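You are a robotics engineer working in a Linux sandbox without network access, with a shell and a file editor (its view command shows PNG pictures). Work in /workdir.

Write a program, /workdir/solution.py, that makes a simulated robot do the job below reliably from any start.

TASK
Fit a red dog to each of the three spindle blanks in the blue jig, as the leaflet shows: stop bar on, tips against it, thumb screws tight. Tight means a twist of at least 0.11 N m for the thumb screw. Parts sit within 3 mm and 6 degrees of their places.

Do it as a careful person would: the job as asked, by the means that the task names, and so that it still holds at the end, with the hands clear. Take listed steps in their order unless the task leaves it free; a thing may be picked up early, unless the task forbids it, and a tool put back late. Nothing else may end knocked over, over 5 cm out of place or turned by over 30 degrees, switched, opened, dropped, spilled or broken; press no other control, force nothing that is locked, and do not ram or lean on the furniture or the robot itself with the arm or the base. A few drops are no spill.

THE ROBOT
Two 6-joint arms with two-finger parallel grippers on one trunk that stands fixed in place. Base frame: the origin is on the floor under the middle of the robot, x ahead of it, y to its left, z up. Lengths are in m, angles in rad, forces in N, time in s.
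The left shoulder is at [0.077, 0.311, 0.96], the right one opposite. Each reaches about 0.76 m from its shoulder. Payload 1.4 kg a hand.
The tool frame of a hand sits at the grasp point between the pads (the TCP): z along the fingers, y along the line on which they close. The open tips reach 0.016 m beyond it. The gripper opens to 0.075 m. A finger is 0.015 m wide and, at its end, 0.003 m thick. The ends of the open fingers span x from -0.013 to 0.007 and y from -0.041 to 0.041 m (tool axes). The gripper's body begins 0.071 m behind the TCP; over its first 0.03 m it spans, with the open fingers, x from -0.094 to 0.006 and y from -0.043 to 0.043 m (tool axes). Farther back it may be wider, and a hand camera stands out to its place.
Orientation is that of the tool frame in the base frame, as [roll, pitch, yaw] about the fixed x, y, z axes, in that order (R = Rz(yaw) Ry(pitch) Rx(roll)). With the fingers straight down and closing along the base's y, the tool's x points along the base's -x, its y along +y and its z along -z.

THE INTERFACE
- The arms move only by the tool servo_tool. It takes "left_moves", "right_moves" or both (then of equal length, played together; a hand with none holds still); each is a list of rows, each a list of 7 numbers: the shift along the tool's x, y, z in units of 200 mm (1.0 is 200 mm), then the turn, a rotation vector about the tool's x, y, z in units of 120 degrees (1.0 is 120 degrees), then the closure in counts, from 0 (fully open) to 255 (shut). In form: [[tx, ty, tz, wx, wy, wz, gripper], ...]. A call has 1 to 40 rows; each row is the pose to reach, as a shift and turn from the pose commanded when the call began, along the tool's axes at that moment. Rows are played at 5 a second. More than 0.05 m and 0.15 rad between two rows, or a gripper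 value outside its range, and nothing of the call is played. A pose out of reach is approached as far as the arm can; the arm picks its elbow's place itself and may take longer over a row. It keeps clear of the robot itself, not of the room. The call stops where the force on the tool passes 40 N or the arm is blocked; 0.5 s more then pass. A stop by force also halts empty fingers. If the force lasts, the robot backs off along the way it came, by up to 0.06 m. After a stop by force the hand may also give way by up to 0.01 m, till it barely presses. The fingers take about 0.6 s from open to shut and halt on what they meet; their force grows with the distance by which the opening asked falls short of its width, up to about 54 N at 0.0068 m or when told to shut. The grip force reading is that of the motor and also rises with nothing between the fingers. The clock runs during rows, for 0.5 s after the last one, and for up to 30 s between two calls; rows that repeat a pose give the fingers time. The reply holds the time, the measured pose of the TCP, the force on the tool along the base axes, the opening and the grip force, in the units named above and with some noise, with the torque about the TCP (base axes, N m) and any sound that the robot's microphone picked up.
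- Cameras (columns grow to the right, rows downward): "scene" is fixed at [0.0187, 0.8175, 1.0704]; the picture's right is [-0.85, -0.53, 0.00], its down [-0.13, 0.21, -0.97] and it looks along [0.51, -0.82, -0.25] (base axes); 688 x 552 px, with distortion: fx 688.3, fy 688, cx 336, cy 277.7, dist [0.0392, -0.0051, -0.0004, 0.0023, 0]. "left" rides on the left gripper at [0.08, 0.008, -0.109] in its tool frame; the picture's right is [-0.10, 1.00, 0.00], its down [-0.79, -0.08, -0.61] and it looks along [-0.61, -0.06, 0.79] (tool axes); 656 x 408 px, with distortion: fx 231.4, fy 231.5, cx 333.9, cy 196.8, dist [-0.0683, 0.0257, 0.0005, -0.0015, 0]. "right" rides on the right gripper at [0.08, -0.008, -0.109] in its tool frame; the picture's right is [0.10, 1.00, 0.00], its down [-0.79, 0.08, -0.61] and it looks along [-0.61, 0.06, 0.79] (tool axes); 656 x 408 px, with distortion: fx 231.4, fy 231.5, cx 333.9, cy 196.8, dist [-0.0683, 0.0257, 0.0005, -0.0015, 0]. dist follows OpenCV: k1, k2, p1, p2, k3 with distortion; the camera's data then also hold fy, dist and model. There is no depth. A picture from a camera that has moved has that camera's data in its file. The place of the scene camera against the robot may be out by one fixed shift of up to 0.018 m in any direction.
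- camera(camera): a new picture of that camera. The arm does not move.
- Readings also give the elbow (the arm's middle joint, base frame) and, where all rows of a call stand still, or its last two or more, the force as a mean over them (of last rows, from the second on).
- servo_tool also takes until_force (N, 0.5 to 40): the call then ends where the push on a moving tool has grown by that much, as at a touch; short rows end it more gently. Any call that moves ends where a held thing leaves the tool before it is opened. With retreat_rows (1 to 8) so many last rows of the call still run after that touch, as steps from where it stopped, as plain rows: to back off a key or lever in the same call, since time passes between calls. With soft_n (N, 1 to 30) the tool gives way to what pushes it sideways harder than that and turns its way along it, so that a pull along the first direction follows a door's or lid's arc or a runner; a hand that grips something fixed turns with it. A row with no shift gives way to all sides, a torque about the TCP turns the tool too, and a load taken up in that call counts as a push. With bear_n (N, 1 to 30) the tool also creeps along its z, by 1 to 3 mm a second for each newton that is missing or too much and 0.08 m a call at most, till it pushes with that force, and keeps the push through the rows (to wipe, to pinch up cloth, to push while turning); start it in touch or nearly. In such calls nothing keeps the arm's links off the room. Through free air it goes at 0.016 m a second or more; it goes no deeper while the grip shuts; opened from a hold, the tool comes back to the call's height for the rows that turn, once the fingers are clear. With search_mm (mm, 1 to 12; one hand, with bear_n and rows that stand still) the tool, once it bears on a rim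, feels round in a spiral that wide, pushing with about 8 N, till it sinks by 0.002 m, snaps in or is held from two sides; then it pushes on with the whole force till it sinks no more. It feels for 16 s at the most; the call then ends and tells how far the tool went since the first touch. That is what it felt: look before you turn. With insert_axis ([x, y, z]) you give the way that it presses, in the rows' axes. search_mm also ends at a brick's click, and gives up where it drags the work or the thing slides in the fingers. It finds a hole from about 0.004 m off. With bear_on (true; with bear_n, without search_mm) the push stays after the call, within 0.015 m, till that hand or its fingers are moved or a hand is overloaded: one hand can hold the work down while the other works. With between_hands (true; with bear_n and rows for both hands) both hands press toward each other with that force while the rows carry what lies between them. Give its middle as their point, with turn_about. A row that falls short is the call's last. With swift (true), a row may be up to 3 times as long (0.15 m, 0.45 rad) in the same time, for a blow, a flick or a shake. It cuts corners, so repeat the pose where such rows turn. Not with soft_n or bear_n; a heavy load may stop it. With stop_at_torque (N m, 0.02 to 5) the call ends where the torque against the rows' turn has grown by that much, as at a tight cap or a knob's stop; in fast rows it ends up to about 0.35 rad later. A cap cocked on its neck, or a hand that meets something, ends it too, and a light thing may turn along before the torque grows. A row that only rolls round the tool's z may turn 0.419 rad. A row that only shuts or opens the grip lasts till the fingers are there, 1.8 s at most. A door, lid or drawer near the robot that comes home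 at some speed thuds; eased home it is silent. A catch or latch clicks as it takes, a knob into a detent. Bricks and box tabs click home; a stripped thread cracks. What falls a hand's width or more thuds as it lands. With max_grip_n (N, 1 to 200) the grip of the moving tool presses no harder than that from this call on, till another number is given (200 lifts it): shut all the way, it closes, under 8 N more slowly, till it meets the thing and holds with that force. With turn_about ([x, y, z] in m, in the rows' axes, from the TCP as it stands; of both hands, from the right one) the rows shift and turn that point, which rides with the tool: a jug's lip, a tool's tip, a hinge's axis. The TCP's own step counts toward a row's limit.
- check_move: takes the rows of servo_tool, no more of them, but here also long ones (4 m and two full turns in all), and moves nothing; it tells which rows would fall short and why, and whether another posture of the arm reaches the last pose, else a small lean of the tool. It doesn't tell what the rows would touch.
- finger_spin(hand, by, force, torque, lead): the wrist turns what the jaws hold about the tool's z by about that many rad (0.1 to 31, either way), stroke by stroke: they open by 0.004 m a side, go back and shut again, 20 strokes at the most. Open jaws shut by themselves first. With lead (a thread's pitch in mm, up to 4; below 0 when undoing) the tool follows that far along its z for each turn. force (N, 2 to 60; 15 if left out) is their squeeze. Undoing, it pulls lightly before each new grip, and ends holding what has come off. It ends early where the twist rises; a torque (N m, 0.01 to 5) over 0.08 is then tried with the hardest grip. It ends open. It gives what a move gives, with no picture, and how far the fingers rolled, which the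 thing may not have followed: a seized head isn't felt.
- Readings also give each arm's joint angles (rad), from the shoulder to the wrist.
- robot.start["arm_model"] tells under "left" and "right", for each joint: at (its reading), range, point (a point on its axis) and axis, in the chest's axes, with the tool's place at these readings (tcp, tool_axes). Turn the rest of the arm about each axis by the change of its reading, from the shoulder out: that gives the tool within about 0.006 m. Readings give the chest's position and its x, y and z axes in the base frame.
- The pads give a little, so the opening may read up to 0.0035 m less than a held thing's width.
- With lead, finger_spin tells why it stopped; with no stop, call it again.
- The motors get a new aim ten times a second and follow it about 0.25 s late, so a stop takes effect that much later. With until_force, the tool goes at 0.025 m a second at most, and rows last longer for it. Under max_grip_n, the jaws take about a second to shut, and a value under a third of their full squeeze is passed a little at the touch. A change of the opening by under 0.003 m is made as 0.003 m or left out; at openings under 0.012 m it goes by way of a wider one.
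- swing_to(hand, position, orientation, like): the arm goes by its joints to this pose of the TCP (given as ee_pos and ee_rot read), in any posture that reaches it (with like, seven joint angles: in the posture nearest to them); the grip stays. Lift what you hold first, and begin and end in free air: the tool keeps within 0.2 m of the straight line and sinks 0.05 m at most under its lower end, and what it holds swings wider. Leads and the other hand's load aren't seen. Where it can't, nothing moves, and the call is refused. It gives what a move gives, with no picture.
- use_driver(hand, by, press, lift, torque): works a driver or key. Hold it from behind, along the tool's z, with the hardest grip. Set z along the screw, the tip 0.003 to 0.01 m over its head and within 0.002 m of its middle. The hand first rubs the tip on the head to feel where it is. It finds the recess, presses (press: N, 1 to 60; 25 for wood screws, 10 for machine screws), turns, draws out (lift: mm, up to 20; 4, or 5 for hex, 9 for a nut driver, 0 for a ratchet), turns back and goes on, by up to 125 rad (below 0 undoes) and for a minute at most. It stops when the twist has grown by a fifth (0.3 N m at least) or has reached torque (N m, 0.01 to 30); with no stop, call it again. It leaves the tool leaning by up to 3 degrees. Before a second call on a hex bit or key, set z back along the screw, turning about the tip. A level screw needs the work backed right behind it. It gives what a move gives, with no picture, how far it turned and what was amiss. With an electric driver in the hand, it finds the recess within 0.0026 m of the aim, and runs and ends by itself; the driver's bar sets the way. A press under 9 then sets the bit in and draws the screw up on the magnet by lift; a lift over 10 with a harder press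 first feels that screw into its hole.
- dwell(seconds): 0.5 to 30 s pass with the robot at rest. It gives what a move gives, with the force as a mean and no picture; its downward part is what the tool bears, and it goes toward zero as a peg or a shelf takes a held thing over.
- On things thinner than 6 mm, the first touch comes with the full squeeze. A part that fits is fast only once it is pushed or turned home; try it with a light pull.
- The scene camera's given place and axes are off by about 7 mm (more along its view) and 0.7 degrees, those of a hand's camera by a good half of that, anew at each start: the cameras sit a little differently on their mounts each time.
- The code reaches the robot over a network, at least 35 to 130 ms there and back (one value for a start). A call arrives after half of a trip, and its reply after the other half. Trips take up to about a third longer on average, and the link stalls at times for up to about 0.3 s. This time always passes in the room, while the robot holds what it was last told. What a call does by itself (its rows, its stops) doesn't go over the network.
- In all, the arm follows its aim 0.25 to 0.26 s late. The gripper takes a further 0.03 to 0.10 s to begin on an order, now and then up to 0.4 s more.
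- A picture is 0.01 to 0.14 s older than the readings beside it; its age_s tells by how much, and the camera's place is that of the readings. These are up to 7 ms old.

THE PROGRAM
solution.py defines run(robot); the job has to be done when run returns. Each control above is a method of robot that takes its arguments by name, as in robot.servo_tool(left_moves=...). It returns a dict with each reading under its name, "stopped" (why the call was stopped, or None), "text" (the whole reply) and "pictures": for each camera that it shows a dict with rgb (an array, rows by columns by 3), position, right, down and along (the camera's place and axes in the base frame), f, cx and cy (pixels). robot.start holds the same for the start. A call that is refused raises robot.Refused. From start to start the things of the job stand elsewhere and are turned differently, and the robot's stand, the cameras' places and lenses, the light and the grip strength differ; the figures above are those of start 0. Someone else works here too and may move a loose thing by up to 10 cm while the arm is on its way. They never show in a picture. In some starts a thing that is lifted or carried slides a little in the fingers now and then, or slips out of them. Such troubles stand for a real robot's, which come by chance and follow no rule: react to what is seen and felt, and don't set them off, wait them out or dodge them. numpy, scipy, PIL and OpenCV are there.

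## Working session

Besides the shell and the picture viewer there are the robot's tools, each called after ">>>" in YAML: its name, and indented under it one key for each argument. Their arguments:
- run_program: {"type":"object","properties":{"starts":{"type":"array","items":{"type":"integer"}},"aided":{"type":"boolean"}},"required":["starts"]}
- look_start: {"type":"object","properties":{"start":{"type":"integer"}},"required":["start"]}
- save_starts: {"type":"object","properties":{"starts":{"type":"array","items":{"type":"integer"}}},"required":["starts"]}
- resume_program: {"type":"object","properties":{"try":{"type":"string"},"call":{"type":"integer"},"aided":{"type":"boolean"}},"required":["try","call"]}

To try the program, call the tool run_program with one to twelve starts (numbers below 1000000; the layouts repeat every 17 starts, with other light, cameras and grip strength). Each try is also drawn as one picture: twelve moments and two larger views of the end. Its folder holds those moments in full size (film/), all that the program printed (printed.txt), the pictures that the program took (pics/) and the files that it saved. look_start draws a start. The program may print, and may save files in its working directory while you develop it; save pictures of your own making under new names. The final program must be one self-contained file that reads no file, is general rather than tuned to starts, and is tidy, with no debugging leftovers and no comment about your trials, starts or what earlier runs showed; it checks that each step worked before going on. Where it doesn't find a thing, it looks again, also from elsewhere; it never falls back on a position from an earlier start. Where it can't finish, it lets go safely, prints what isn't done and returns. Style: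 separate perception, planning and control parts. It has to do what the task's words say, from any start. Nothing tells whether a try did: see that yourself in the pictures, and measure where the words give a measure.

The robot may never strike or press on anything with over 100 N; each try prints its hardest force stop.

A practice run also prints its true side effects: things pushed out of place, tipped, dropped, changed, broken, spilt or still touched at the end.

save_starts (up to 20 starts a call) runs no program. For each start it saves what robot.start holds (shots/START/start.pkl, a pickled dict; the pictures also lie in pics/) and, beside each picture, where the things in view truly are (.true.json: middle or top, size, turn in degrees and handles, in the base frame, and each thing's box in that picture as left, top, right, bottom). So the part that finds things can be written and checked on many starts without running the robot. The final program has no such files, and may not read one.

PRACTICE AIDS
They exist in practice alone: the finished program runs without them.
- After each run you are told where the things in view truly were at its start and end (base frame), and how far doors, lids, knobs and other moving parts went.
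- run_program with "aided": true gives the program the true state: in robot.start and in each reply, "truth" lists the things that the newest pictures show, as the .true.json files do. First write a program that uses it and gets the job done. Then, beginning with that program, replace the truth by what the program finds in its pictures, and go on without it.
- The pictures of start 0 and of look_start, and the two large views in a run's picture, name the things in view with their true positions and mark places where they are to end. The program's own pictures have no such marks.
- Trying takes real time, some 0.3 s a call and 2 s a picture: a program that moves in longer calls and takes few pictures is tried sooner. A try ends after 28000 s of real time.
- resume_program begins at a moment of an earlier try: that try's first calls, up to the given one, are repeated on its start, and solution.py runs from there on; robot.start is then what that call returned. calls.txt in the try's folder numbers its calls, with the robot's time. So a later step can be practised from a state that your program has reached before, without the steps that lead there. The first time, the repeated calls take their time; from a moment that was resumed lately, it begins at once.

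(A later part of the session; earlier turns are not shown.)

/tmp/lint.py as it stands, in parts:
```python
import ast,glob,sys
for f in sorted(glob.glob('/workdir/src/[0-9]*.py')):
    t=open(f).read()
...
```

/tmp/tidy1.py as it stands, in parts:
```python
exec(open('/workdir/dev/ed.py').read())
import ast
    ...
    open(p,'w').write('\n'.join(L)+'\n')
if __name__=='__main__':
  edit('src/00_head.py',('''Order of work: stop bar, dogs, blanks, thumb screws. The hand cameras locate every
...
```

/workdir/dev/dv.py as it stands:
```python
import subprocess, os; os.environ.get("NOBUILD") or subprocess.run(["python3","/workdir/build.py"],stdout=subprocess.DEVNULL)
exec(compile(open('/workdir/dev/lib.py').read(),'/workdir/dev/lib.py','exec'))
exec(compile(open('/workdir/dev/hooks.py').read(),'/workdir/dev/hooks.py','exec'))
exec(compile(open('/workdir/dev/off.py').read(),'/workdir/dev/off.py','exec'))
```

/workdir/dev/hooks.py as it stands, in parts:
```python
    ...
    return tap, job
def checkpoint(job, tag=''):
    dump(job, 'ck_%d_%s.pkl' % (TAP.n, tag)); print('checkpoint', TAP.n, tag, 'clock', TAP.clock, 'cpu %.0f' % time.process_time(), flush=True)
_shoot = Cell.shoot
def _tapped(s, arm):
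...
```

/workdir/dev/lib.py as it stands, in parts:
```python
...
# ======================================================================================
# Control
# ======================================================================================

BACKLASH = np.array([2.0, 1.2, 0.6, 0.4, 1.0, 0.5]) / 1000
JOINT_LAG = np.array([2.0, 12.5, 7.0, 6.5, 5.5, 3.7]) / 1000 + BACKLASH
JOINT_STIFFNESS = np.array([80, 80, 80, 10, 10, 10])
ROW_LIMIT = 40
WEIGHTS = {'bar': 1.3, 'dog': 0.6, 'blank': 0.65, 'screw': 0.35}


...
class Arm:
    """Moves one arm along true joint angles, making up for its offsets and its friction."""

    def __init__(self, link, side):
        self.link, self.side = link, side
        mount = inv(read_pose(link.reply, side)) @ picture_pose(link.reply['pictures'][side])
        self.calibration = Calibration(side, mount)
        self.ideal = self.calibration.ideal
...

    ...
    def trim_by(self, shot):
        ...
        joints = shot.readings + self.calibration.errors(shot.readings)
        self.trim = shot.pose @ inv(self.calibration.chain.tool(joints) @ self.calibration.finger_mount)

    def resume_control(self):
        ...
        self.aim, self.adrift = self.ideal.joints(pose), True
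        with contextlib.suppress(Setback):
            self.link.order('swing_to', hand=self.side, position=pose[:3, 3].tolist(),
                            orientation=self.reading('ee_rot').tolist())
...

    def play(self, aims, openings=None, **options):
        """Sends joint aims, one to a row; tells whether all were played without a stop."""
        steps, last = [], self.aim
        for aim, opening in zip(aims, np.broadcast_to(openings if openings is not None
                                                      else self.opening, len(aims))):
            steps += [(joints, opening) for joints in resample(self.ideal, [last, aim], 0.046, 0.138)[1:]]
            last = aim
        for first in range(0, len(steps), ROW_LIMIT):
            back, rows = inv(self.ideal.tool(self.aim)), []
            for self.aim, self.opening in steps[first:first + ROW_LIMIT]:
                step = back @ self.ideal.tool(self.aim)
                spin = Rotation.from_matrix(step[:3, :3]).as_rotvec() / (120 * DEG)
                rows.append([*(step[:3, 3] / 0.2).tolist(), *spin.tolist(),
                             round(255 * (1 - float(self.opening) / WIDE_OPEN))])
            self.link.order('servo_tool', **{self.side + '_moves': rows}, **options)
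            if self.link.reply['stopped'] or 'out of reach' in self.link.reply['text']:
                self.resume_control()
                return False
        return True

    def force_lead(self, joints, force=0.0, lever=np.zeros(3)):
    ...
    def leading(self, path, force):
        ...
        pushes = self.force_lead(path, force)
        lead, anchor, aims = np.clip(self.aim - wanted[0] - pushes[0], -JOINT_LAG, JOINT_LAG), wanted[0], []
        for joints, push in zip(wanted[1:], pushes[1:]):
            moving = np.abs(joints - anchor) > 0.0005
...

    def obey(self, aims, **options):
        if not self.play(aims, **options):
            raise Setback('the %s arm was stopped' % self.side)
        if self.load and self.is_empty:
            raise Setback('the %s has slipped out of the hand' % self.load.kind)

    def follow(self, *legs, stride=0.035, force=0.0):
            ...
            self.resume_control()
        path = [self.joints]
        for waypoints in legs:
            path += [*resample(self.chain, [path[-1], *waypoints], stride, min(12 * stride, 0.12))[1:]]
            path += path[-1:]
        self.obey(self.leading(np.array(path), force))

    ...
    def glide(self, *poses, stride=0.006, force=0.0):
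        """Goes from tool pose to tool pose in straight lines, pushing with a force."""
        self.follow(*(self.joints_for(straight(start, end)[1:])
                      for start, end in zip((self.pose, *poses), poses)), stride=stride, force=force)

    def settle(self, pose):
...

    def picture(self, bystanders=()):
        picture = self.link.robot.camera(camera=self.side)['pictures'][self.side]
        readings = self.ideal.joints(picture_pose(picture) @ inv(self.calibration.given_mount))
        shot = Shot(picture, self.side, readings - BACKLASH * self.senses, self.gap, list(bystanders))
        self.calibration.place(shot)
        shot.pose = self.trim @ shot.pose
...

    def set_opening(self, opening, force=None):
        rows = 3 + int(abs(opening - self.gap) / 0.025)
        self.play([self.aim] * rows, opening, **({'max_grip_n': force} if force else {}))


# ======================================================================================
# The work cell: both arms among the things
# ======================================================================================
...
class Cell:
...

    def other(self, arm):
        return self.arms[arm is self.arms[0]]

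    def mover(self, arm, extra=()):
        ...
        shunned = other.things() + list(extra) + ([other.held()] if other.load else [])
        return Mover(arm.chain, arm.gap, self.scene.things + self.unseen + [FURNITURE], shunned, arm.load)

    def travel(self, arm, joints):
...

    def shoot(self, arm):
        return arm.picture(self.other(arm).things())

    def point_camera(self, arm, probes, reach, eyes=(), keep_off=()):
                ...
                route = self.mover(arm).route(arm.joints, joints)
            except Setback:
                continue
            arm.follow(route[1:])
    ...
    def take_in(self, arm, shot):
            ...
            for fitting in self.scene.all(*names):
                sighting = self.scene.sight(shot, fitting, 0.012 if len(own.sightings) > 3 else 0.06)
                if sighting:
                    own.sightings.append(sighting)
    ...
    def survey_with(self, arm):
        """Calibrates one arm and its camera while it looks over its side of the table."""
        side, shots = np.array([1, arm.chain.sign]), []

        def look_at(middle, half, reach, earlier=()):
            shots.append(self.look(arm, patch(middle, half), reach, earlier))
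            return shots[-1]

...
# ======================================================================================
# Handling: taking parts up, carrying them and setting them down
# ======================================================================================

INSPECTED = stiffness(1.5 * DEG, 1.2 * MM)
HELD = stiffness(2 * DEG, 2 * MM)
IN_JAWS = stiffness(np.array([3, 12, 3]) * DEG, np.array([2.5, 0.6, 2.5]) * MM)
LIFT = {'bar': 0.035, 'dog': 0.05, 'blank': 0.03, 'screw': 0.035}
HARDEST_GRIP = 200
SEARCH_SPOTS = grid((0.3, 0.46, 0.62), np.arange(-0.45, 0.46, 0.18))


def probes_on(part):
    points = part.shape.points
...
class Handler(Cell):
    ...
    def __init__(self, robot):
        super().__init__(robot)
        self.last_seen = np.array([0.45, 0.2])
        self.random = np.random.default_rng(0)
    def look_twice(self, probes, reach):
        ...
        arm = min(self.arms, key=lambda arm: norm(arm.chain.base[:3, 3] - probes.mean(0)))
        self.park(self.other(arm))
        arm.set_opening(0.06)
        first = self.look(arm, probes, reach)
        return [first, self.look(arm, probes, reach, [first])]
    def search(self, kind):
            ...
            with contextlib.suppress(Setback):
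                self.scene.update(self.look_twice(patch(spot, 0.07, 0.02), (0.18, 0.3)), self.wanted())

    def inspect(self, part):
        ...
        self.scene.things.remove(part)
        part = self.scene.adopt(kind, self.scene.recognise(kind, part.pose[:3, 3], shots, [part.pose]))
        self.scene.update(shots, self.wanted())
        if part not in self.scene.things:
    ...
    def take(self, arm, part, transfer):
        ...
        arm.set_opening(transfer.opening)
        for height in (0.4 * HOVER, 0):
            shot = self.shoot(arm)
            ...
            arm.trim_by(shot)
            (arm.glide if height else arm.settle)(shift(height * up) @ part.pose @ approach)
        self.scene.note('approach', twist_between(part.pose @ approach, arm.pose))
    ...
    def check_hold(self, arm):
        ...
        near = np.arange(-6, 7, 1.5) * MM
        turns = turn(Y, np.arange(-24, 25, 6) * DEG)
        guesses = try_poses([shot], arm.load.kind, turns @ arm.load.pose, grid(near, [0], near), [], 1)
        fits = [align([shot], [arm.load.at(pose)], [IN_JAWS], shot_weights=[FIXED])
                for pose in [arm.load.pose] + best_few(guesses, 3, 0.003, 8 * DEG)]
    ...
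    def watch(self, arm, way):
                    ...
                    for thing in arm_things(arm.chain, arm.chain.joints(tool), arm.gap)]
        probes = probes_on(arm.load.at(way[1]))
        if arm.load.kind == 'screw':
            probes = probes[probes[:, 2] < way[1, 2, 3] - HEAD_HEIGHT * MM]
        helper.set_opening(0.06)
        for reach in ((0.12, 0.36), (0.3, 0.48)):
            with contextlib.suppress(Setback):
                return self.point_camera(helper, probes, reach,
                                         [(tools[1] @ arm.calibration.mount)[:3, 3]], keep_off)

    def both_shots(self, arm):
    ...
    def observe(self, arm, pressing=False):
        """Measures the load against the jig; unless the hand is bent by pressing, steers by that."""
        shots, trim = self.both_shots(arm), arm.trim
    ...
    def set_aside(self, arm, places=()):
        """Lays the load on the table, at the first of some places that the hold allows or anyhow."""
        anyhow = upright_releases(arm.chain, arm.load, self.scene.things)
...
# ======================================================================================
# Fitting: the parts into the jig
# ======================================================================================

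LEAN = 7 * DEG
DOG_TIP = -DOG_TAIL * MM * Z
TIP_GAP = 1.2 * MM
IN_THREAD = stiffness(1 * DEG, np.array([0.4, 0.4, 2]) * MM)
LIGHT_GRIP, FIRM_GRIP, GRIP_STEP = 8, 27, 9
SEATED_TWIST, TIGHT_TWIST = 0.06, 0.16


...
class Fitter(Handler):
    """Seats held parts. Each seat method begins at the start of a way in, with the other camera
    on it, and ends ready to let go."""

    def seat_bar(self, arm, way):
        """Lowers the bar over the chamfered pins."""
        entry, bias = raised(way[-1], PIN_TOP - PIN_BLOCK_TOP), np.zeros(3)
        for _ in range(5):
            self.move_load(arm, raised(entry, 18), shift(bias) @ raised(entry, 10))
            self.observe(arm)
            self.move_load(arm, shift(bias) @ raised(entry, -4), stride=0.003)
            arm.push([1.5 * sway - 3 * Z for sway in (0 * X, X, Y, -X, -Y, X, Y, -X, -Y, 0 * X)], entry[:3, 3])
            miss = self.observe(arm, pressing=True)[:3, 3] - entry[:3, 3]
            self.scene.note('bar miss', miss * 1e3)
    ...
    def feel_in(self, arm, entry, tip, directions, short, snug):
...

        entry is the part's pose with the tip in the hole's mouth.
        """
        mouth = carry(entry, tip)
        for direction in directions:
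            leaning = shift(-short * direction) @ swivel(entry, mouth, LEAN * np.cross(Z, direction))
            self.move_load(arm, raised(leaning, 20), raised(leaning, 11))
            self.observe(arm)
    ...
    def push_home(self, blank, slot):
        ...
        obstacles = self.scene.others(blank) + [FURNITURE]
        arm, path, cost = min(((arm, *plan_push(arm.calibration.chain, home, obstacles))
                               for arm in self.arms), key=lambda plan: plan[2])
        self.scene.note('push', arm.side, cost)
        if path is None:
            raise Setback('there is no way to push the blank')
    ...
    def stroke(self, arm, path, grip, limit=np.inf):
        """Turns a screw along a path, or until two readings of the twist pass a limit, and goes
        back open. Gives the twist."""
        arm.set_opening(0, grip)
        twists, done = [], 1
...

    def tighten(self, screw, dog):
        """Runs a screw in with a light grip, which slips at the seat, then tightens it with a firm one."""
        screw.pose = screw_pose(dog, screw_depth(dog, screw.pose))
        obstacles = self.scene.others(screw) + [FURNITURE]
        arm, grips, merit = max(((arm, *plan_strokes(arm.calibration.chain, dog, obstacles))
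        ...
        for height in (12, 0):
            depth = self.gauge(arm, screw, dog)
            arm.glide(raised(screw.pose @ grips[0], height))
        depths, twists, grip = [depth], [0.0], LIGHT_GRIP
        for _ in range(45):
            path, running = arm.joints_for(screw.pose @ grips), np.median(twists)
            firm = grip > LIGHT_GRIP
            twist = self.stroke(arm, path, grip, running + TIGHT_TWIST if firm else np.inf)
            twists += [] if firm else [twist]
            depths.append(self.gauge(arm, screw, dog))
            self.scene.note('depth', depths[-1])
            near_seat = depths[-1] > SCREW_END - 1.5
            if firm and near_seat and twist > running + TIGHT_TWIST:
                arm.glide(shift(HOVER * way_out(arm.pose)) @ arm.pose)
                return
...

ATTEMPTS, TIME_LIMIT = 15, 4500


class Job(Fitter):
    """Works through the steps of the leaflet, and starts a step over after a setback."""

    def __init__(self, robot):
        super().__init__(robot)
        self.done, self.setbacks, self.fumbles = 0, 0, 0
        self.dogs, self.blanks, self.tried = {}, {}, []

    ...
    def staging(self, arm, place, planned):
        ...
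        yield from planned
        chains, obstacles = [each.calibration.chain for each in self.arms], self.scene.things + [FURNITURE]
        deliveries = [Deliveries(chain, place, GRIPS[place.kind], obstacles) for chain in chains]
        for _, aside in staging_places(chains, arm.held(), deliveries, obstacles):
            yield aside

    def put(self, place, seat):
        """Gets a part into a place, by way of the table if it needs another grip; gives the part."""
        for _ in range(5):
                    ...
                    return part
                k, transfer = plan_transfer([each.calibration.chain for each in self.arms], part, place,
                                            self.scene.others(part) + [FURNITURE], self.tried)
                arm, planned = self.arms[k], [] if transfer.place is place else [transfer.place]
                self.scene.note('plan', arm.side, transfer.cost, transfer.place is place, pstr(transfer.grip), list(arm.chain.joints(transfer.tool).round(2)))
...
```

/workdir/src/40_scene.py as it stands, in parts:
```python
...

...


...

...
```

```bash
cd /workdir; cat > /tmp/tidy3.py <<'E'
__name__='lib'; exec(open('/tmp/tidy1.py').read())
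edit('src/40_scene.py',
('''        """Looks for the jig, or for the boards, in each near patch of their colour."""
''','''        """Looks for the jig, or for the boards, in each near patch of their colour."""
        if all(self.one(name) for name in names):
            return
'''),
('''        if gone:
            self.things = self.others(*gone)
            for shot in shots:
                self.find_fittings(BOARDS, shot)
            return
        for shot, pose, weight in zip(shots, fit.poses, fit.weights):
            shot.pose, shot.weight = pose, weight
        for mark, pose, match in zip(marks, fit.poses[len(shots):], fit.match):
            if mark.kind in BOARDS and match > 0.6:
                mark.pose = pose
''','''        if gone:
            self.things = self.others(*gone)
        else:
            for shot, pose, weight in zip(shots, fit.poses, fit.weights):
                shot.pose, shot.weight = pose, weight
            for mark, pose, match in zip(marks, fit.poses[len(shots):], fit.match):
                if mark.kind in BOARDS and match > 0.6:
                    mark.pose = pose
        for shot in shots:
            self.find_fittings(BOARDS, shot)
'''),
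('a moved board is sought anew','a missing board is sought anew'))
edit('src/60_control.py',('# Control\n','# Control: one arm\n'),
('''BACKLASH = np''','''# For each joint: its play, how far it trails its aim while it turns, and its stiffness (N m/rad).
BACKLASH = np'''),
("'screw': 0.35}\n","'screw': 0.35}  # in N\n"),
('''    """Moves one arm along true joint angles, making up for its offsets and its friction."""
''','''    """Moves one arm along true joint angles, making up for its offsets and its friction.

    aim holds the joint angles last commanded, and senses the ways in which the joints last turned.
    trim is the local correction that a picture gave; load is the held part, in the tool frame.
    """
'''),
('''        self.trim = shot.pose @ inv(self.calibration.chain.tool(joints) @ self.calibration.finger_mount)
''','''        reckoned = self.calibration.chain.tool(joints) @ self.calibration.finger_mount
        self.trim = shot.pose @ inv(reckoned)
'''),
('''    def play(self, aims, openings=None, **options):
        """Sends joint aims, one to a row; tells whether all were played without a stop."""
        steps, last = [], self.aim
        for aim, opening in zip(aims, np.broadcast_to(openings if openings is not None
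                                                      else self.opening, len(aims))):
            steps += [(joints, opening) for joints in resample(self.ideal, [last, aim], 0.046, 0.138)[1:]]
            last = aim
        for first in range(0, len(steps), ROW_LIMIT):
            back, rows = inv(self.ideal.tool(self.aim)), []
            for self.aim, self.opening in steps[first:first + ROW_LIMIT]:
                step = back @ self.ideal.tool(self.aim)
                spin = Rotation.from_matrix(step[:3, :3]).as_rotvec() / (120 * DEG)
                rows.append([*(step[:3, 3] / 0.2).tolist(), *spin.tolist(),
                             round(255 * (1 - float(self.opening) / WIDE_OPEN))])
            self.link.order('servo_tool', **{self.side + '_moves': rows}, **options)
            if self.link.reply['stopped'] or 'out of reach' in self.link.reply['text']:
                self.resume_control()
                return False
        return True
''','''    def rows_to(self, aims):
        """The rows of servo_tool that lead from the present aim through some others."""
        moves = twist_between(np.eye(4), inv(self.ideal.tool(self.aim)) @ self.ideal.tool(aims))
        closure = round(255 * (1 - float(self.opening) / WIDE_OPEN))
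        return [[*(move[3:] / 0.2).tolist(), *(move[:3] / (120 * DEG)).tolist(), closure]
                for move in moves]

    def play(self, aims, **options):
        """Sends joint aims, one to a row; gives the reason if they were not all played."""
        steps = np.concatenate([resample(self.ideal, pair, ROW_STRIDE, ROW_SWING)[1:]
                                for pair in zip([self.aim, *aims], aims)])
        for first in range(0, len(steps), ROW_LIMIT):
            batch = steps[first:first + ROW_LIMIT]
            self.link.order('servo_tool', **{self.side + '_moves': self.rows_to(batch)}, **options)
            self.aim, reply = batch[-1], self.link.reply
            if reply['stopped'] or 'out of reach' in reply['text']:
                self.resume_control()
                return reply['stopped'] or 'out of reach'
        return None
'''),
('ROW_LIMIT = 40\n','ROW_LIMIT, ROW_STRIDE, ROW_SWING = 40, 0.046, 0.138\n'),
('''        lead, anchor, aims = np.clip(self.aim - wanted[0] - pushes[0], -JOINT_LAG, JOINT_LAG), wanted[0], []
''','''        lead = np.clip(self.aim - wanted[0] - pushes[0], -JOINT_LAG, JOINT_LAG)
        anchor, aims = wanted[0], []
'''),
('''    def obey(self, aims, **options):
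        if not self.play(aims, **options):
            raise Setback('the %s arm was stopped' % self.side)
''','''    def obey(self, aims):
        """Plays joint aims, and makes sure that the arm was not stopped and still has its load."""
        reason = self.play(aims)
        if reason:
            raise Setback('the %s arm was stopped (%s)' % (self.side, reason))
'''),
('''        path = [self.joints]
        for waypoints in legs:
            path += [*resample(self.chain, [path[-1], *waypoints], stride, min(12 * stride, 0.12))[1:]]
''','''        path, swing = [self.joints], min(12 * stride, 0.12)
        for waypoints in legs:
            path += [*resample(self.chain, [path[-1], *waypoints], stride, swing)[1:]]
'''),
('''        self.follow(*(self.joints_for(straight(start, end)[1:])
                      for start, end in zip((self.pose, *poses), poses)), stride=stride, force=force)
''','''        legs = [self.joints_for(straight(*ends)[1:]) for ends in zip((self.pose, *poses), poses)]
        self.follow(*legs, stride=stride, force=force)
'''),
('''    def picture(self, bystanders=()):
        picture''','''    def picture(self, bystanders):
        """A shot of the hand's camera, placed by the readings."""
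        picture'''),
('''        shot = Shot(picture, self.side, readings - BACKLASH * self.senses, self.gap, list(bystanders))
''','''        shot = Shot(picture, self.side, readings - BACKLASH * self.senses, self.gap, bystanders)
'''),
('''        rows = 3 + int(abs(opening - self.gap) / 0.025)
        self.play([self.aim] * rows, opening, **({'max_grip_n': force} if force else {}))
''','''        """Opens or shuts the jaws; a force limits their squeeze from now on."""
        self.opening = min(opening, WIDE_OPEN)
        rows = 3 + int(abs(opening - self.gap) / 0.025)
        self.play([self.aim] * rows, **({'max_grip_n': force} if force else {}))
'''))
doc('src/60_control.py',{'Arm.joints':'The true joint angles, as far as the calibration tells.',
 'Arm.readings_at':'What the motors would read at some true joint angles.'})
edit('src/70_cell.py',('# The work cell: both arms among the things','# Control: both arms among the things'),
('''        return Mover(arm.chain, arm.gap, self.scene.things + self.unseen + [FURNITURE], shunned, arm.load)
''','''        obstacles = self.scene.things + self.unseen + [FURNITURE]
        return Mover(arm.chain, arm.gap, obstacles, shunned, arm.load)
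'''),
('''    def shoot(self, arm):''','''    def make_room(self, arm):
        """Parks the other arm; this one goes back first if it bars the way."""
        try:
            self.park(self.other(arm))
        except Setback:
            self.park(arm)
            self.park(self.other(arm))

    def shoot(self, arm):'''),
('''                sighting = self.scene.sight(shot, fitting, 0.012 if len(own.sightings) > 3 else 0.06)
''','''                spread = 0.012 if len(own.sightings) > 3 else 0.06
                sighting = self.scene.sight(shot, fitting, spread)
'''),
('''    def other(self, arm):''','''    @property
    def chains(self):
        return [arm.calibration.chain for arm in self.arms]

    def other(self, arm):'''),
('''        """Calibrates one arm and its camera while it looks over its side of the table."""
''','''        """Calibrates one arm and its camera while it looks over its side of the table.

        It looks at its fingers at three openings, for the jig until that is found, at the jig
        from three sides, and then over the rest of its side, again until a board is found there.
        """
'''))
doc('src/70_cell.py',{'Cell.mover':'An arm for the planner, which is to shun the other arm and some extra things.',
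 'Cell.travel':'Takes an arm to a posture along a clear route.',
 'Cell.look':'A picture of some points, from a side unlike those of some earlier shots.',
 'Cell.wanted':'How many parts of each kind have to be somewhere on the table.',
 'Cell.survey':'Calibrates both arms and finds the things; the topmost parts come last in the scene.'})
edit('src/75_handling.py',('# Handling: taking parts up, carrying them and setting them down','# Control: taking parts up, carrying them and setting them down'),
('''INSPECTED = ''','''# How well a part's pose is known after a close look, in the hand, and just after it was gripped.
INSPECTED = '''),
('''LIFT = {''','''
LIFT = {'''),
('np.array([0.45, 0.2])','SEARCH_SPOTS.mean(0)'),
('''        self.park(self.other(arm))
        arm.set_opening(0.06)''','''        self.make_room(arm)
        arm.set_opening(LOOKING_GAP)'''),
("helper.set_opening(0.06)","helper.set_opening(LOOKING_GAP)"),
('HARDEST_GRIP = 200\n','HARDEST_GRIP = 200\nLOOKING_GAP = 0.06\n'),
('''                self.scene.update(self.look_twice(patch(spot, 0.07, 0.02), (0.18, 0.3)), self.wanted())
''','''                shots = self.look_twice(patch(spot, 0.07, 0.02), (0.18, 0.3))
                self.scene.update(shots, self.wanted())
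'''),
('''        part = self.scene.adopt(kind, self.scene.recognise(kind, part.pose[:3, 3], shots, [part.pose]))
''','''        fit = self.scene.recognise(kind, part.pose[:3, 3], shots, [part.pose])
        part = self.scene.adopt(kind, fit)
'''),
('''        self.park(self.other(arm))
        approach, up''','''        self.make_room(arm)
        approach, up'''),
('''        for height in (0.4 * HOVER, 0):''','''        for height, move in ((0.4 * HOVER, arm.glide), (0, arm.settle)):'''),
('''            (arm.glide if height else arm.settle)(shift''','''            move(shift'''),
('''        turns = turn(Y, np.arange(-24, 25, 6) * DEG)
        guesses = try_poses([shot], arm.load.kind, turns @ arm.load.pose, grid(near, [0], near), [], 1)
''','''        poses = turn(Y, np.arange(-24, 25, 6) * DEG) @ arm.load.pose
        guesses = try_poses([shot], arm.load.kind, poses, grid(near, [0], near), [], 1)
'''),
('''        self.park(self.other(arm))
        arm.trim = np.eye(4)
        self.travel(arm, arm.joints_for(way[0]''','''        self.make_room(arm)
        arm.trim = np.eye(4)
        self.travel(arm, arm.joints_for(way[0]'''),
('''                return self.point_camera(helper, probes, reach,
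                                         [(tools[1] @ arm.calibration.mount)[:3, 3]], keep_off)
''','''                self.point_camera(helper, probes, reach, [own_eye], keep_off)
                return
'''),
('''        probes = probes_on(arm.load.at(way[1]))
''','''        probes, own_eye = probes_on(arm.load.at(way[1])), (tools[1] @ arm.calibration.mount)[:3, 3]
'''),
('"""Measures the load against the jig; unless the hand is bent by pressing, steers by that."""',
 '"""Measures the load against the jig, and steers by that unless pressing bends the hand."""'),
('"""Lays the load on the table, at the first of some places that the hold allows or anyhow."""',
 '"""Lays the load on the table: at the first of some places that suits the hold, or anyhow."""'.replace('at the first of some places that suits the hold','at the first of some places that it can reach')))
doc('src/75_handling.py',{'probes_on':'A few dozen points of a part that a camera should see.',
 'Handler.move_load':'Moves the load, rather than the tool, from pose to pose.'})
edit('src/80_fitting.py',('# Fitting: the parts into the jig','# Control: fitting the parts into the jig'),
('LEAN = 7 * DEG\n','LEAN = 7 * DEG  # of a part whose tip feels for a hole\n'),
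('TIP_GAP = 1.2 * MM\n','TIP_GAP = 1.2 * MM  # the most that may be measured between the bar and a tip that touches it\n'),
('''LIGHT_GRIP, FIRM_GRIP, GRIP_STEP = 8, 27, 9
SEATED_TWIST, TIGHT_TWIST = 0.06, 0.16
''','''
# Grips (N) and twists (N m) for the screws. A twist counts from the reading of a screw that runs
# freely, which is the joints' friction; the tight one leaves a margin over the 0.11 N m asked for.
LIGHT_GRIP, FIRM_GRIP, GRIP_STEP = 8, 27, 9
SEATED_TWIST, TIGHT_TWIST = 0.06, 0.16
'''),
('''    """Seats held parts. Each seat method begins at the start of a way in, with the other camera
    on it, and ends ready to let go."""
''','''    """Seats held parts, pushes the blanks home and tightens the screws.

    Each seat method begins at the start of a way in, with the other camera on it, and ends ready
    to let go.
    """
'''),
('''        entry, bias = raised(way[-1], PIN_TOP - PIN_BLOCK_TOP), np.zeros(3)
''','''        entry, bias = raised(way[-1], PIN_TOP - PIN_BLOCK_TOP), np.zeros(3)
        wiggle = [1.5 * sway - 3 * Z for sway in (0 * X, X, Y, -X, -Y, X, Y, -X, -Y, 0 * X)]
'''),
('''            arm.push([1.5 * sway - 3 * Z for sway in (0 * X, X, Y, -X, -Y, X, Y, -X, -Y, 0 * X)], entry[:3, 3])
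''','''            arm.push(wiggle, entry[:3, 3])
'''),
('''        entry is the part's pose with the tip in the hole's mouth.
''','''        entry is the part's pose with the tip in the hole's mouth. There is one try for each of
        the directions of the drag; snug is how far off the middle a tip that is in may be.
'''),
('''            leaning = shift(-short * direction) @ swivel(entry, mouth, LEAN * np.cross(Z, direction))
''','''            leaning = swivel(entry, mouth, LEAN * np.cross(Z, direction))
            leaning = shift(-short * direction) @ leaning
'''),
('''        arm, path, cost = min(((arm, *plan_push(arm.calibration.chain, home, obstacles))
                               for arm in self.arms), key=lambda plan: plan[2])
        self.scene.note('push', arm.side, cost)
''','''        arm, path, _ = min(((arm, *plan_push(arm.calibration.chain, home, obstacles))
                            for arm in self.arms), key=lambda plan: plan[2])
'''),
('''            self.park(self.other(arm))
            arm.set_opening(0, LIGHT''','''            self.make_room(arm)
            arm.set_opening(0, LIGHT'''),
('''        """Turns a screw along a path, or until two readings of the twist pass a limit, and goes
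        back open. Gives the twist."""
''','''        """Turns a screw along a path and goes back open; gives the twist.

        The stroke ends early where two readings in a row pass a limit.
        """
'''),
('''    def tighten(self, screw, dog):
        """Runs a screw in with a light grip, which slips at the seat, then tightens it with a firm one."""
        screw.pose = screw_pose(dog, screw_depth(dog, screw.pose))
        obstacles''','''    def straddle(self, screw, dog):
        """Brings open jaws down around a screw's head; gives the arm and its stroke."""
        obstacles'''),
('''        self.park(self.other(arm))
        arm.set_opening(TURNING_GAP)''','''        self.make_room(arm)
        arm.set_opening(TURNING_GAP)'''),
('''            depth = self.gauge(arm, screw, dog)
            arm.glide(raised(screw.pose @ grips[0], height))
        depths, twists, grip = [depth], [0.0], LIGHT_GRIP
''','''            self.gauge(arm, screw, dog)
            arm.glide(raised(screw.pose @ grips[0], height))
        return arm, grips

    def tighten(self, screw, dog):
        """Runs a screw in with a light grip, which slips at the seat, then with ever firmer ones.

        It is tight once it is seen to be down on the blank and is felt to bear the twist.
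        """
        screw.pose = screw_pose(dog, screw_depth(dog, screw.pose))
        arm, grips = self.straddle(screw, dog)
        depths, twists, grip = [screw_depth(dog, screw.pose)], [0.0], LIGHT_GRIP
'''))
doc('src/80_fitting.py',{'raised':'A pose some mm higher.','Fitter.seat_dog':"Feels the dog's tail into a corner of its slot and lowers it."})
edit('src/90_job.py',
('''ATTEMPTS, TIME_LIMIT = 15, 4500
''','''ATTEMPTS = 15  # at one step
TIME_LIMIT = 4500  # in seconds of the robot's clock

# A computation that fails on an unusable picture or reading counts as a setback, too.
SETBACKS = (Setback, ArithmeticError, LookupError, ValueError)
'''),
('''    """Works through the steps of the leaflet, and starts a step over after a setback."""
''','''    """Works through the steps of the leaflet, and starts a step over after a setback.

    For the step at hand it counts the setbacks, keeps the tool poses at which a part was taken,
    and counts how often the present hold has failed to seat it (fumbles).
    """
'''),
('''        chains, obstacles = [each.calibration.chain for each in self.arms], self.scene.things + [FURNITURE]
        deliveries = [Deliveries(chain, place, GRIPS[place.kind], obstacles) for chain in chains]
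        for _, aside in staging_places(chains, arm.held(), deliveries, obstacles):
''','''        grips, obstacles = GRIPS[place.kind], self.scene.things + [FURNITURE]
        deliveries = [Deliveries(chain, place, grips, obstacles) for chain in self.chains]
        for _, aside in staging_places(self.chains, arm.held(), deliveries, obstacles):
'''),
('"""Gets a part into a place, by way of the table if it needs another grip; gives the part."""',
 '"""Gets a part into a place, by way of the table if it needs another grip, and gives it."""'),
('''                k, transfer = plan_transfer([each.calibration.chain for each in self.arms], part, place,
                                            self.scene.others(part) + [FURNITURE], self.tried)
''','''                obstacles = self.scene.others(part) + [FURNITURE]
                k, transfer = plan_transfer(self.chains, part, place, obstacles, self.tried)
'''),
('''        blank = self.blanks[slot] = self.put(blank_place(self.scene.one('jig'), slot), self.seat_blank)
''','''        place = blank_place(self.scene.one('jig'), slot)
        blank = self.blanks[slot] = self.put(place, self.seat_blank)
'''),
('''            with contextlib.suppress(Setback):
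                self.withdraw''','''            with contextlib.suppress(*SETBACKS):
                self.withdraw'''),
('except Setback as setback','except SETBACKS as setback'),
('''            except Setback:
                self.recover()''','''            except SETBACKS:
                self.recover()'''))
doc('src/90_job.py',{'Job.lying_in':'The loose parts that are at a place already, or nearly.',
 'run':'Does the job, takes the hands clear and tells what is left undone.'})
E
python3 /tmp/tidy3.py; python3 /tmp/lint.py
cat > build.py <<'E'
"""dev: concatenates src/*.py; `build.py NAME` appends dev/NAME.py and the dev hooks; `final` strips the notes"""
import glob, sys, os, re
os.chdir('/workdir')
def source():
    return '\n\n\n'.join(open(f).read().strip('\n') for f in sorted(glob.glob('src/[0-9]*.py')))+'\n'
if __name__=='__main__':
    text=source(); open('dev/lib.py','w').write(text)
    if len(sys.argv)>1:
        if sys.argv[1]!='final':
            text+='\n\n'+open('dev/hooks.py').read()+'\n\n'+open('dev/%s.py'%sys.argv[1]).read()
        else:
            text=re.sub(r'(?m)^ +(self\.(scene\.)?note|checkpoint)\(.*\n','',text)
        open('solution.py','w').write(text)
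    print(len(text.splitlines()),'lines')
E
python3 - <<'E'
exec(open('/workdir/dev/ed.py').read())
edit('dev/hooks.py',("def checkpoint(job, tag=''):\n","def checkpoint(job, tag=''):\n    if sys.exc_info()[0] not in (None, Setback): print('EXC', traceback.format_exc()[-700:])\n"))
E
python3 build.py final; python3 dev/names.py solution.py; grep -nE "note|checkpoint|pstr" solution.py; awk 'length>100' solution.py
```

```text
2972 lines
unused local edge_maps du
unused local edge_maps dv
unused local align spread
unused local painted_points colours
unused local painted_points seen
unused local free_notches taken
unused local resample marks
unused local route first
unused local route last
unused local viewpoints tool
unused local rows_to closure
unused local wanted held
unused local staging grips
unused local steps stage
undefined []
unused ['run']
unused methods []
long []
```

```bash
cd /workdir; cat /tmp/sv.py; ls -la /tmp/pt*.pkl | head; du -sh data; ls data | head; ls -d runs/*/pics 2>/dev/null | head; cat dev/off.py | head -60
```

```text
exec(open('/workdir/dev/dv.py').read())
import sys,resource
for n in sys.argv[1:]:
    t=time.process_time()
    old,shots,cals=undump('/tmp/pt%s.pkl'%n); cals=list(cals.values()) if isinstance(cals,dict) else cals
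    cell=Cell.__new__(Cell); cell.scene=Scene(); cell.scene.note=lambda *a:None
    cell.arms=[types.SimpleNamespace(side=c.side,calibration=Calibration(c.side,c.given_mount),load=None) for c in cals]
    for arm in cell.arms:
        own=[s for s in shots if s.side==arm.side]
        arm.calibration.fit_mount(own[:3])
        for s in own: cell.take_in(arm,s)
    for s in shots: cell.arms[SIDES.index(s.side)].calibration.place(s)
    t1=time.process_time()
    cell.scene.find_leaflet(shots); cell.scene.update(shots,cell.wanted())
    T=truth_of(shots)
    print(n,len(shots),{k:len(cell.scene.all(k)) for k in list(FITTINGS)+list(PARTS)},compare(cell.scene,T,tol=4) if T else '', 'cpu %.0f+%.0f'%(t1-t,time.process_time()-t1),'MB',resource.getrusage(0).ru_maxrss//1024,flush=True)
-rw-r--r-- 1 agent agent 19364196 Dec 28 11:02 /tmp/pt0.pkl
-rw-r--r-- 1 agent agent 19363672 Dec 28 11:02 /tmp/pt1.pkl
-rw-r--r-- 1 agent agent 19362763 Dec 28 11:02 /tmp/pt10.pkl
-rw-r--r-- 1 agent agent 19361511 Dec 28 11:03 /tmp/pt12.pkl
-rw-r--r-- 1 agent agent 19364037 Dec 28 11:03 /tmp/pt14.pkl
-rw-r--r-- 1 agent agent 19363088 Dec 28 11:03 /tmp/pt15.pkl
-rw-r--r-- 1 agent agent 19364843 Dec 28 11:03 /tmp/pt16.pkl
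-rw-r--r-- 1 agent agent 19365460 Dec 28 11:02 /tmp/pt2.pkl
-rw-r--r-- 1 agent agent 19363372 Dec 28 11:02 /tmp/pt4.pkl
-rw-r--r-- 1 agent agent 19368795 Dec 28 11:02 /tmp/pt5.pkl
167M	data
0.pkl
1.pkl
10.pkl
12.pkl
14.pkl
15.pkl
16.pkl
2.pkl
4.pkl
5.pkl
runs/002_start15/pics
def load_raw(n):
    raw,mounts=pickle.load(open('/workdir/data/%s.pkl'%n,'rb'))
    S=[]
    for r in raw:
        s=Shot(r,r['side'],r['joints'],r['gap'],[Thing(*b) for b in r['by']]); s.truth=r['truth']; S.append(s)
    return S,{k:Calibration(k,m) for k,m in mounts.items()}
def truth_of(S):
    th={}
    for s in S:
        for t in s.truth or []: th[(t['name'],tuple(np.round(t['centre'],2)))]=t
    return list(th.values())
NAMES={'bar':'stop bar','dog':'carrier dog','blank':'spindle blank','screw':'thumb screw','dog board':'dog board','blank board':'blank board','leaflet':'dog fitting leaflet'}
def gauge(scene,T):
    A=[];B=[]
    for k in ('dog board','blank board'):
        m=scene.one(k); t=[t for t in T if t['name']==k]
        if m and t: A.append(m.pose[:2,3]); B.append(t[0]['centre'][:2])
    A=np.array(A);B=np.array(B)
    if len(A)<2: return turn(Z,-heading(scene.one('jig').pose[:3,0]))
    a=heading(B[1]-B[0])-heading(A[1]-A[0]); G=turn(Z,a); G[:2,3]=B.mean(0)-G[:2,:2]@A.mean(0); return G
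def compare(scene,T,only=None,tol=None):
    G=gauge(scene,T); out=[]
    for t in scene.things:
        if t.kind=='jig' or (only and t.kind not in only): continue
        c=[x for x in T if x['name']==NAMES[t.kind]]
        if not c: out.append('%s ?'%t.kind); continue
        m=carry(G,t.middle); x=min(c,key=lambda x:norm(m-x['centre'])); P=G@t.pose
        e=(m-x['centre'])*1000; tilt=np.degrees(angle_between(P[:3,2],Z))
        if t.kind=='bar': tilt=min(tilt,180-tilt)
        yaw=(np.degrees(heading(P[:3,0]))-x['yaw']+90*(t.kind=='leaflet')*-1+180)%360-180
        if t.kind=='bar': yaw=(yaw+90)%180-90
        if t.kind in('screw','blank'): yaw=0
        if tol is None or norm(e)>tol or abs(tilt-x['tilt'])>tol*2 or abs(yaw)>tol*2: out.append('%s %s yaw %.1f tilt %.0f/%d'%(t.kind,e.round(1),yaw,tilt,x['tilt']))
    return out
def plot(series, size=(520, 340), title=''):
    """series: list of (x, y, colour, line)"""
    from PIL import Image, ImageDraw
    im = Image.new('RGB', size, 'white'); d = ImageDraw.Draw(im)
    xs = np.concatenate([np.asarray(s[0], float) for s in series]); ys = np.concatenate([np.asarray(s[1], float) for s in series])
    x0, x1, y0, y1 = xs.min(), xs.max() + 1e-9, ys.min(), ys.max() + 1e-9
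    P = lambda x, y: (40 + (x - x0) / (x1 - x0) * (size[0] - 50), size[1] - 20 - (y - y0) / (y1 - y0) * (size[1] - 35))
    def ticks(a, b):
        st = 10 ** np.floor(np.log10((b - a) / 4)); st *= [k for k in (1, 2, 5, 10) if (b - a) / (st * k) < 10][0]
        return np.arange(np.ceil(a / st) * st, b, st)
    for t in ticks(x0, x1): d.line([P(t, y0), P(t, y1)], fill='#888' if abs(t) < 1e-9 else '#ddd'); d.text((P(t, y0)[0] - 5, size[1] - 15), '%g' % round(t, 6), fill='black')
    for t in ticks(y0, y1): d.line([P(x0, t), P(x1, t)], fill='#888' if abs(t) < 1e-9 else '#ddd'); d.text((2, P(x0, t)[1] - 5), '%g' % round(t, 6), fill='black')
    for x, y, c, line in series:
        pts = [P(a, b) for a, b in zip(x, y)]
        if line: d.line(pts, fill=c)
        for a, b in pts: d.ellipse([a - 2, b - 2, a + 2, b + 2], fill=c)
    d.text((50, 2), title, fill='black'); return im
```

```bash
cd /workdir; sed -i "s/^Scene.note=.*/Scene.note=lambda s,*a: print('   ',*[_fmt(x) for x in a]) if a[0] in('aside','plan') else None/" /tmp/smoke.py; (time timeout 550 python3 /tmp/smoke.py) 2>&1 | tail -40
```

```text
    plan left 3.095 True [-0.   4.3 14.5] rpy [180.  24.  90.] (0.04 1.11 1.02 0.64 1.22 -1.37)
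ck stop_bar
    plan left 0.8727 True [-0.   4.3  7.5] rpy [-180.   42.   90.] (0.02 0.65 1.85 -0.07 1.71 0.15)
ck far_dog
    plan left 0.4987 True [ 0.  -3.1  8.3] rpy [180.  30. -90.] (0.25 0.87 1.34 0.44 1.76 0.34)
ck middle_dog
    plan left 0.4238 True [ 0.  -1.7  8.8] rpy [180.  18. -90.] (0.11 0.97 1.1 0.77 1.66 0.25)
ck near_dog
    plan right 0.7246 True [ 4.7  0.  -8.2] rpy [180. -72. 180.] (0.24 0.74 1.67 0.63 1.28 -1.15)
ck far_blank
    plan right 0.3287 True [ 4.7  0.  -8.2] rpy [180. -72. 180.] (0.19 0.9 1.36 0.78 1.28 -1.2)
ck middle_blank
    plan right 0.2823 True [ 4.7  0.  -8.2] rpy [180. -72. 180.] (0.17 1 1.18 0.77 1.31 -1.23)
ck near_blank
ck far_tip
    plan left 3.615 True [-9.3  0.   6.2] rpy [180.  66. 180.] (-0.02 1.2 1.03 1.36 1.57 -0.25)
ck far_thumb_screw
ck middle_tip
    plan left 3.094 True [-9.3  0.   6.2] rpy [180.  66. 180.] (0.44 1.14 1.16 1.29 1.6 -0.32)
ck middle_thumb_screw
ck near_tip
    plan left 2.238 True [-6.   0.  11.7] rpy [180.  36. 180.] (0.08 0.54 2.16 -0.12 1.61 0.32)
ck near_thumb_screw
[]

real	1m29.897s
user	1m34.975s
sys	0m0.317s
```

```bash
cd /workdir; cat > /tmp/eq.py <<'E'
import sys,glob,os,pickle
which=sys.argv[1]
src='\n\n\n'.join(open(f).read() for f in sorted(glob.glob('/workdir/%s/[0-9]*.py'%which)))
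exec(compile(src,'lib','exec')); exec(open('/workdir/dev/hooks.py').read()); exec(open('/workdir/dev/off.py').read())
out={}
for n in sys.argv[2:]:
    old,shots,cals=undump('/tmp/pt%s.pkl'%n); cals=list(cals.values()) if isinstance(cals,dict) else cals
    cell=Cell.__new__(Cell); cell.scene=Scene(); cell.scene.note=lambda *a:None
    cell.arms=[types.SimpleNamespace(side=c.side,calibration=Calibration(c.side,c.given_mount),load=None) for c in cals]
    for arm in cell.arms:
        own=[s for s in shots if s.side==arm.side]
        arm.calibration.fit_mount(own[:3])
        for s in own: cell.take_in(arm,s)
    for s in shots: cell.arms[SIDES.index(s.side)].calibration.place(s)
    cell.scene.find_leaflet(shots); cell.scene.update(shots,cell.wanted())
    out[n]=[t.pose for t in cell.scene.things]
    sc=cell.scene
    for name in PARTS:
        p=sc.one(name); v=sc.best_views(p.middle,shots); sc.things.remove(p)
        out[n]+=list(sc.tumbled_guesses(name,p.middle,v))[:3]+list(sc.varied_guesses(name,p.pose,v))
        q=p.at(shift([.003,.002,0])@p.pose); sc.locate(v[0]); sc.track(v[:2],q,HELD); out[n]+=[q.pose,v[0].pose]
        sc.gauge_along(v[:2],q,p.pose,np.arange(-2,20,.25)*MM); out[n]+=[q.pose]; sc.things.append(p)
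job=undump('runs/035_start25/ck_303_setback.pkl'); calls=[]
class R:
    Refused=KeyError
    def servo_tool(s,**k): calls.append(k); return dict(job.link.reply,stopped=None,text='')
job.link.robot=R()
for arm in job.arms:
    arm.follow([rest_joints(arm.chain)],[arm.joints]); arm.set_opening(0.03,8); arm.glide(shift([.01,0,.02])@arm.pose,arm.pose,force=-Z); arm.push([X,Y,-Z],arm.pose[:3,3]); arm.relax()
pickle.dump((out,calls),open('/tmp/eq_%s.pkl'%os.path.basename(which),'wb'))
E
(python3 /tmp/eq.py backup/src6 2 16 & python3 /tmp/eq.py src 2 16; wait); python3 - <<'E'
import pickle,numpy as np
a,ca=pickle.load(open('/tmp/eq_src6.pkl','rb')); b,cb=pickle.load(open('/tmp/eq_src.pkl','rb'))
for n in a: print(n,len(a[n]),len(b[n]),np.abs(np.array(a[n])-np.array(b[n])).max())
print(len(ca),len(cb))
for x,y in zip(ca,cb): print(list(x)==list(y),[np.abs(np.array(x[k])-np.array(y[k])).max() for k in x],np.shape(x[list(x)[0]]),[type(v).__name__ for v in y[list(y)[0]][0]][-2:])
E
```

```text
2 54 54 0.0
16 54 54 0.0
11 11
True [np.float64(0.0)] (40, 7) ['float', 'int']
True [np.float64(0.0)] (5, 7) ['float', 'int']
True [np.float64(0.0), np.int64(0)] (4, 7) ['float', 'int']
True [np.float64(0.0)] (10, 7) ['float', 'int']
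True [np.float64(0.0)] (3, 7) ['float', 'int']
True [np.float64(0.0)] (2, 7) ['float', 'int']
True [np.float64(0.0)] (36, 7) ['float', 'int']
True [np.float64(0.0), np.int64(0)] (3, 7) ['float', 'int']
True [np.float64(0.0)] (10, 7) ['float', 'int']
True [np.float64(0.0)] (3, 7) ['float', 'int']
True [np.float64(0.0)] (2, 7) ['float', 'int']
```

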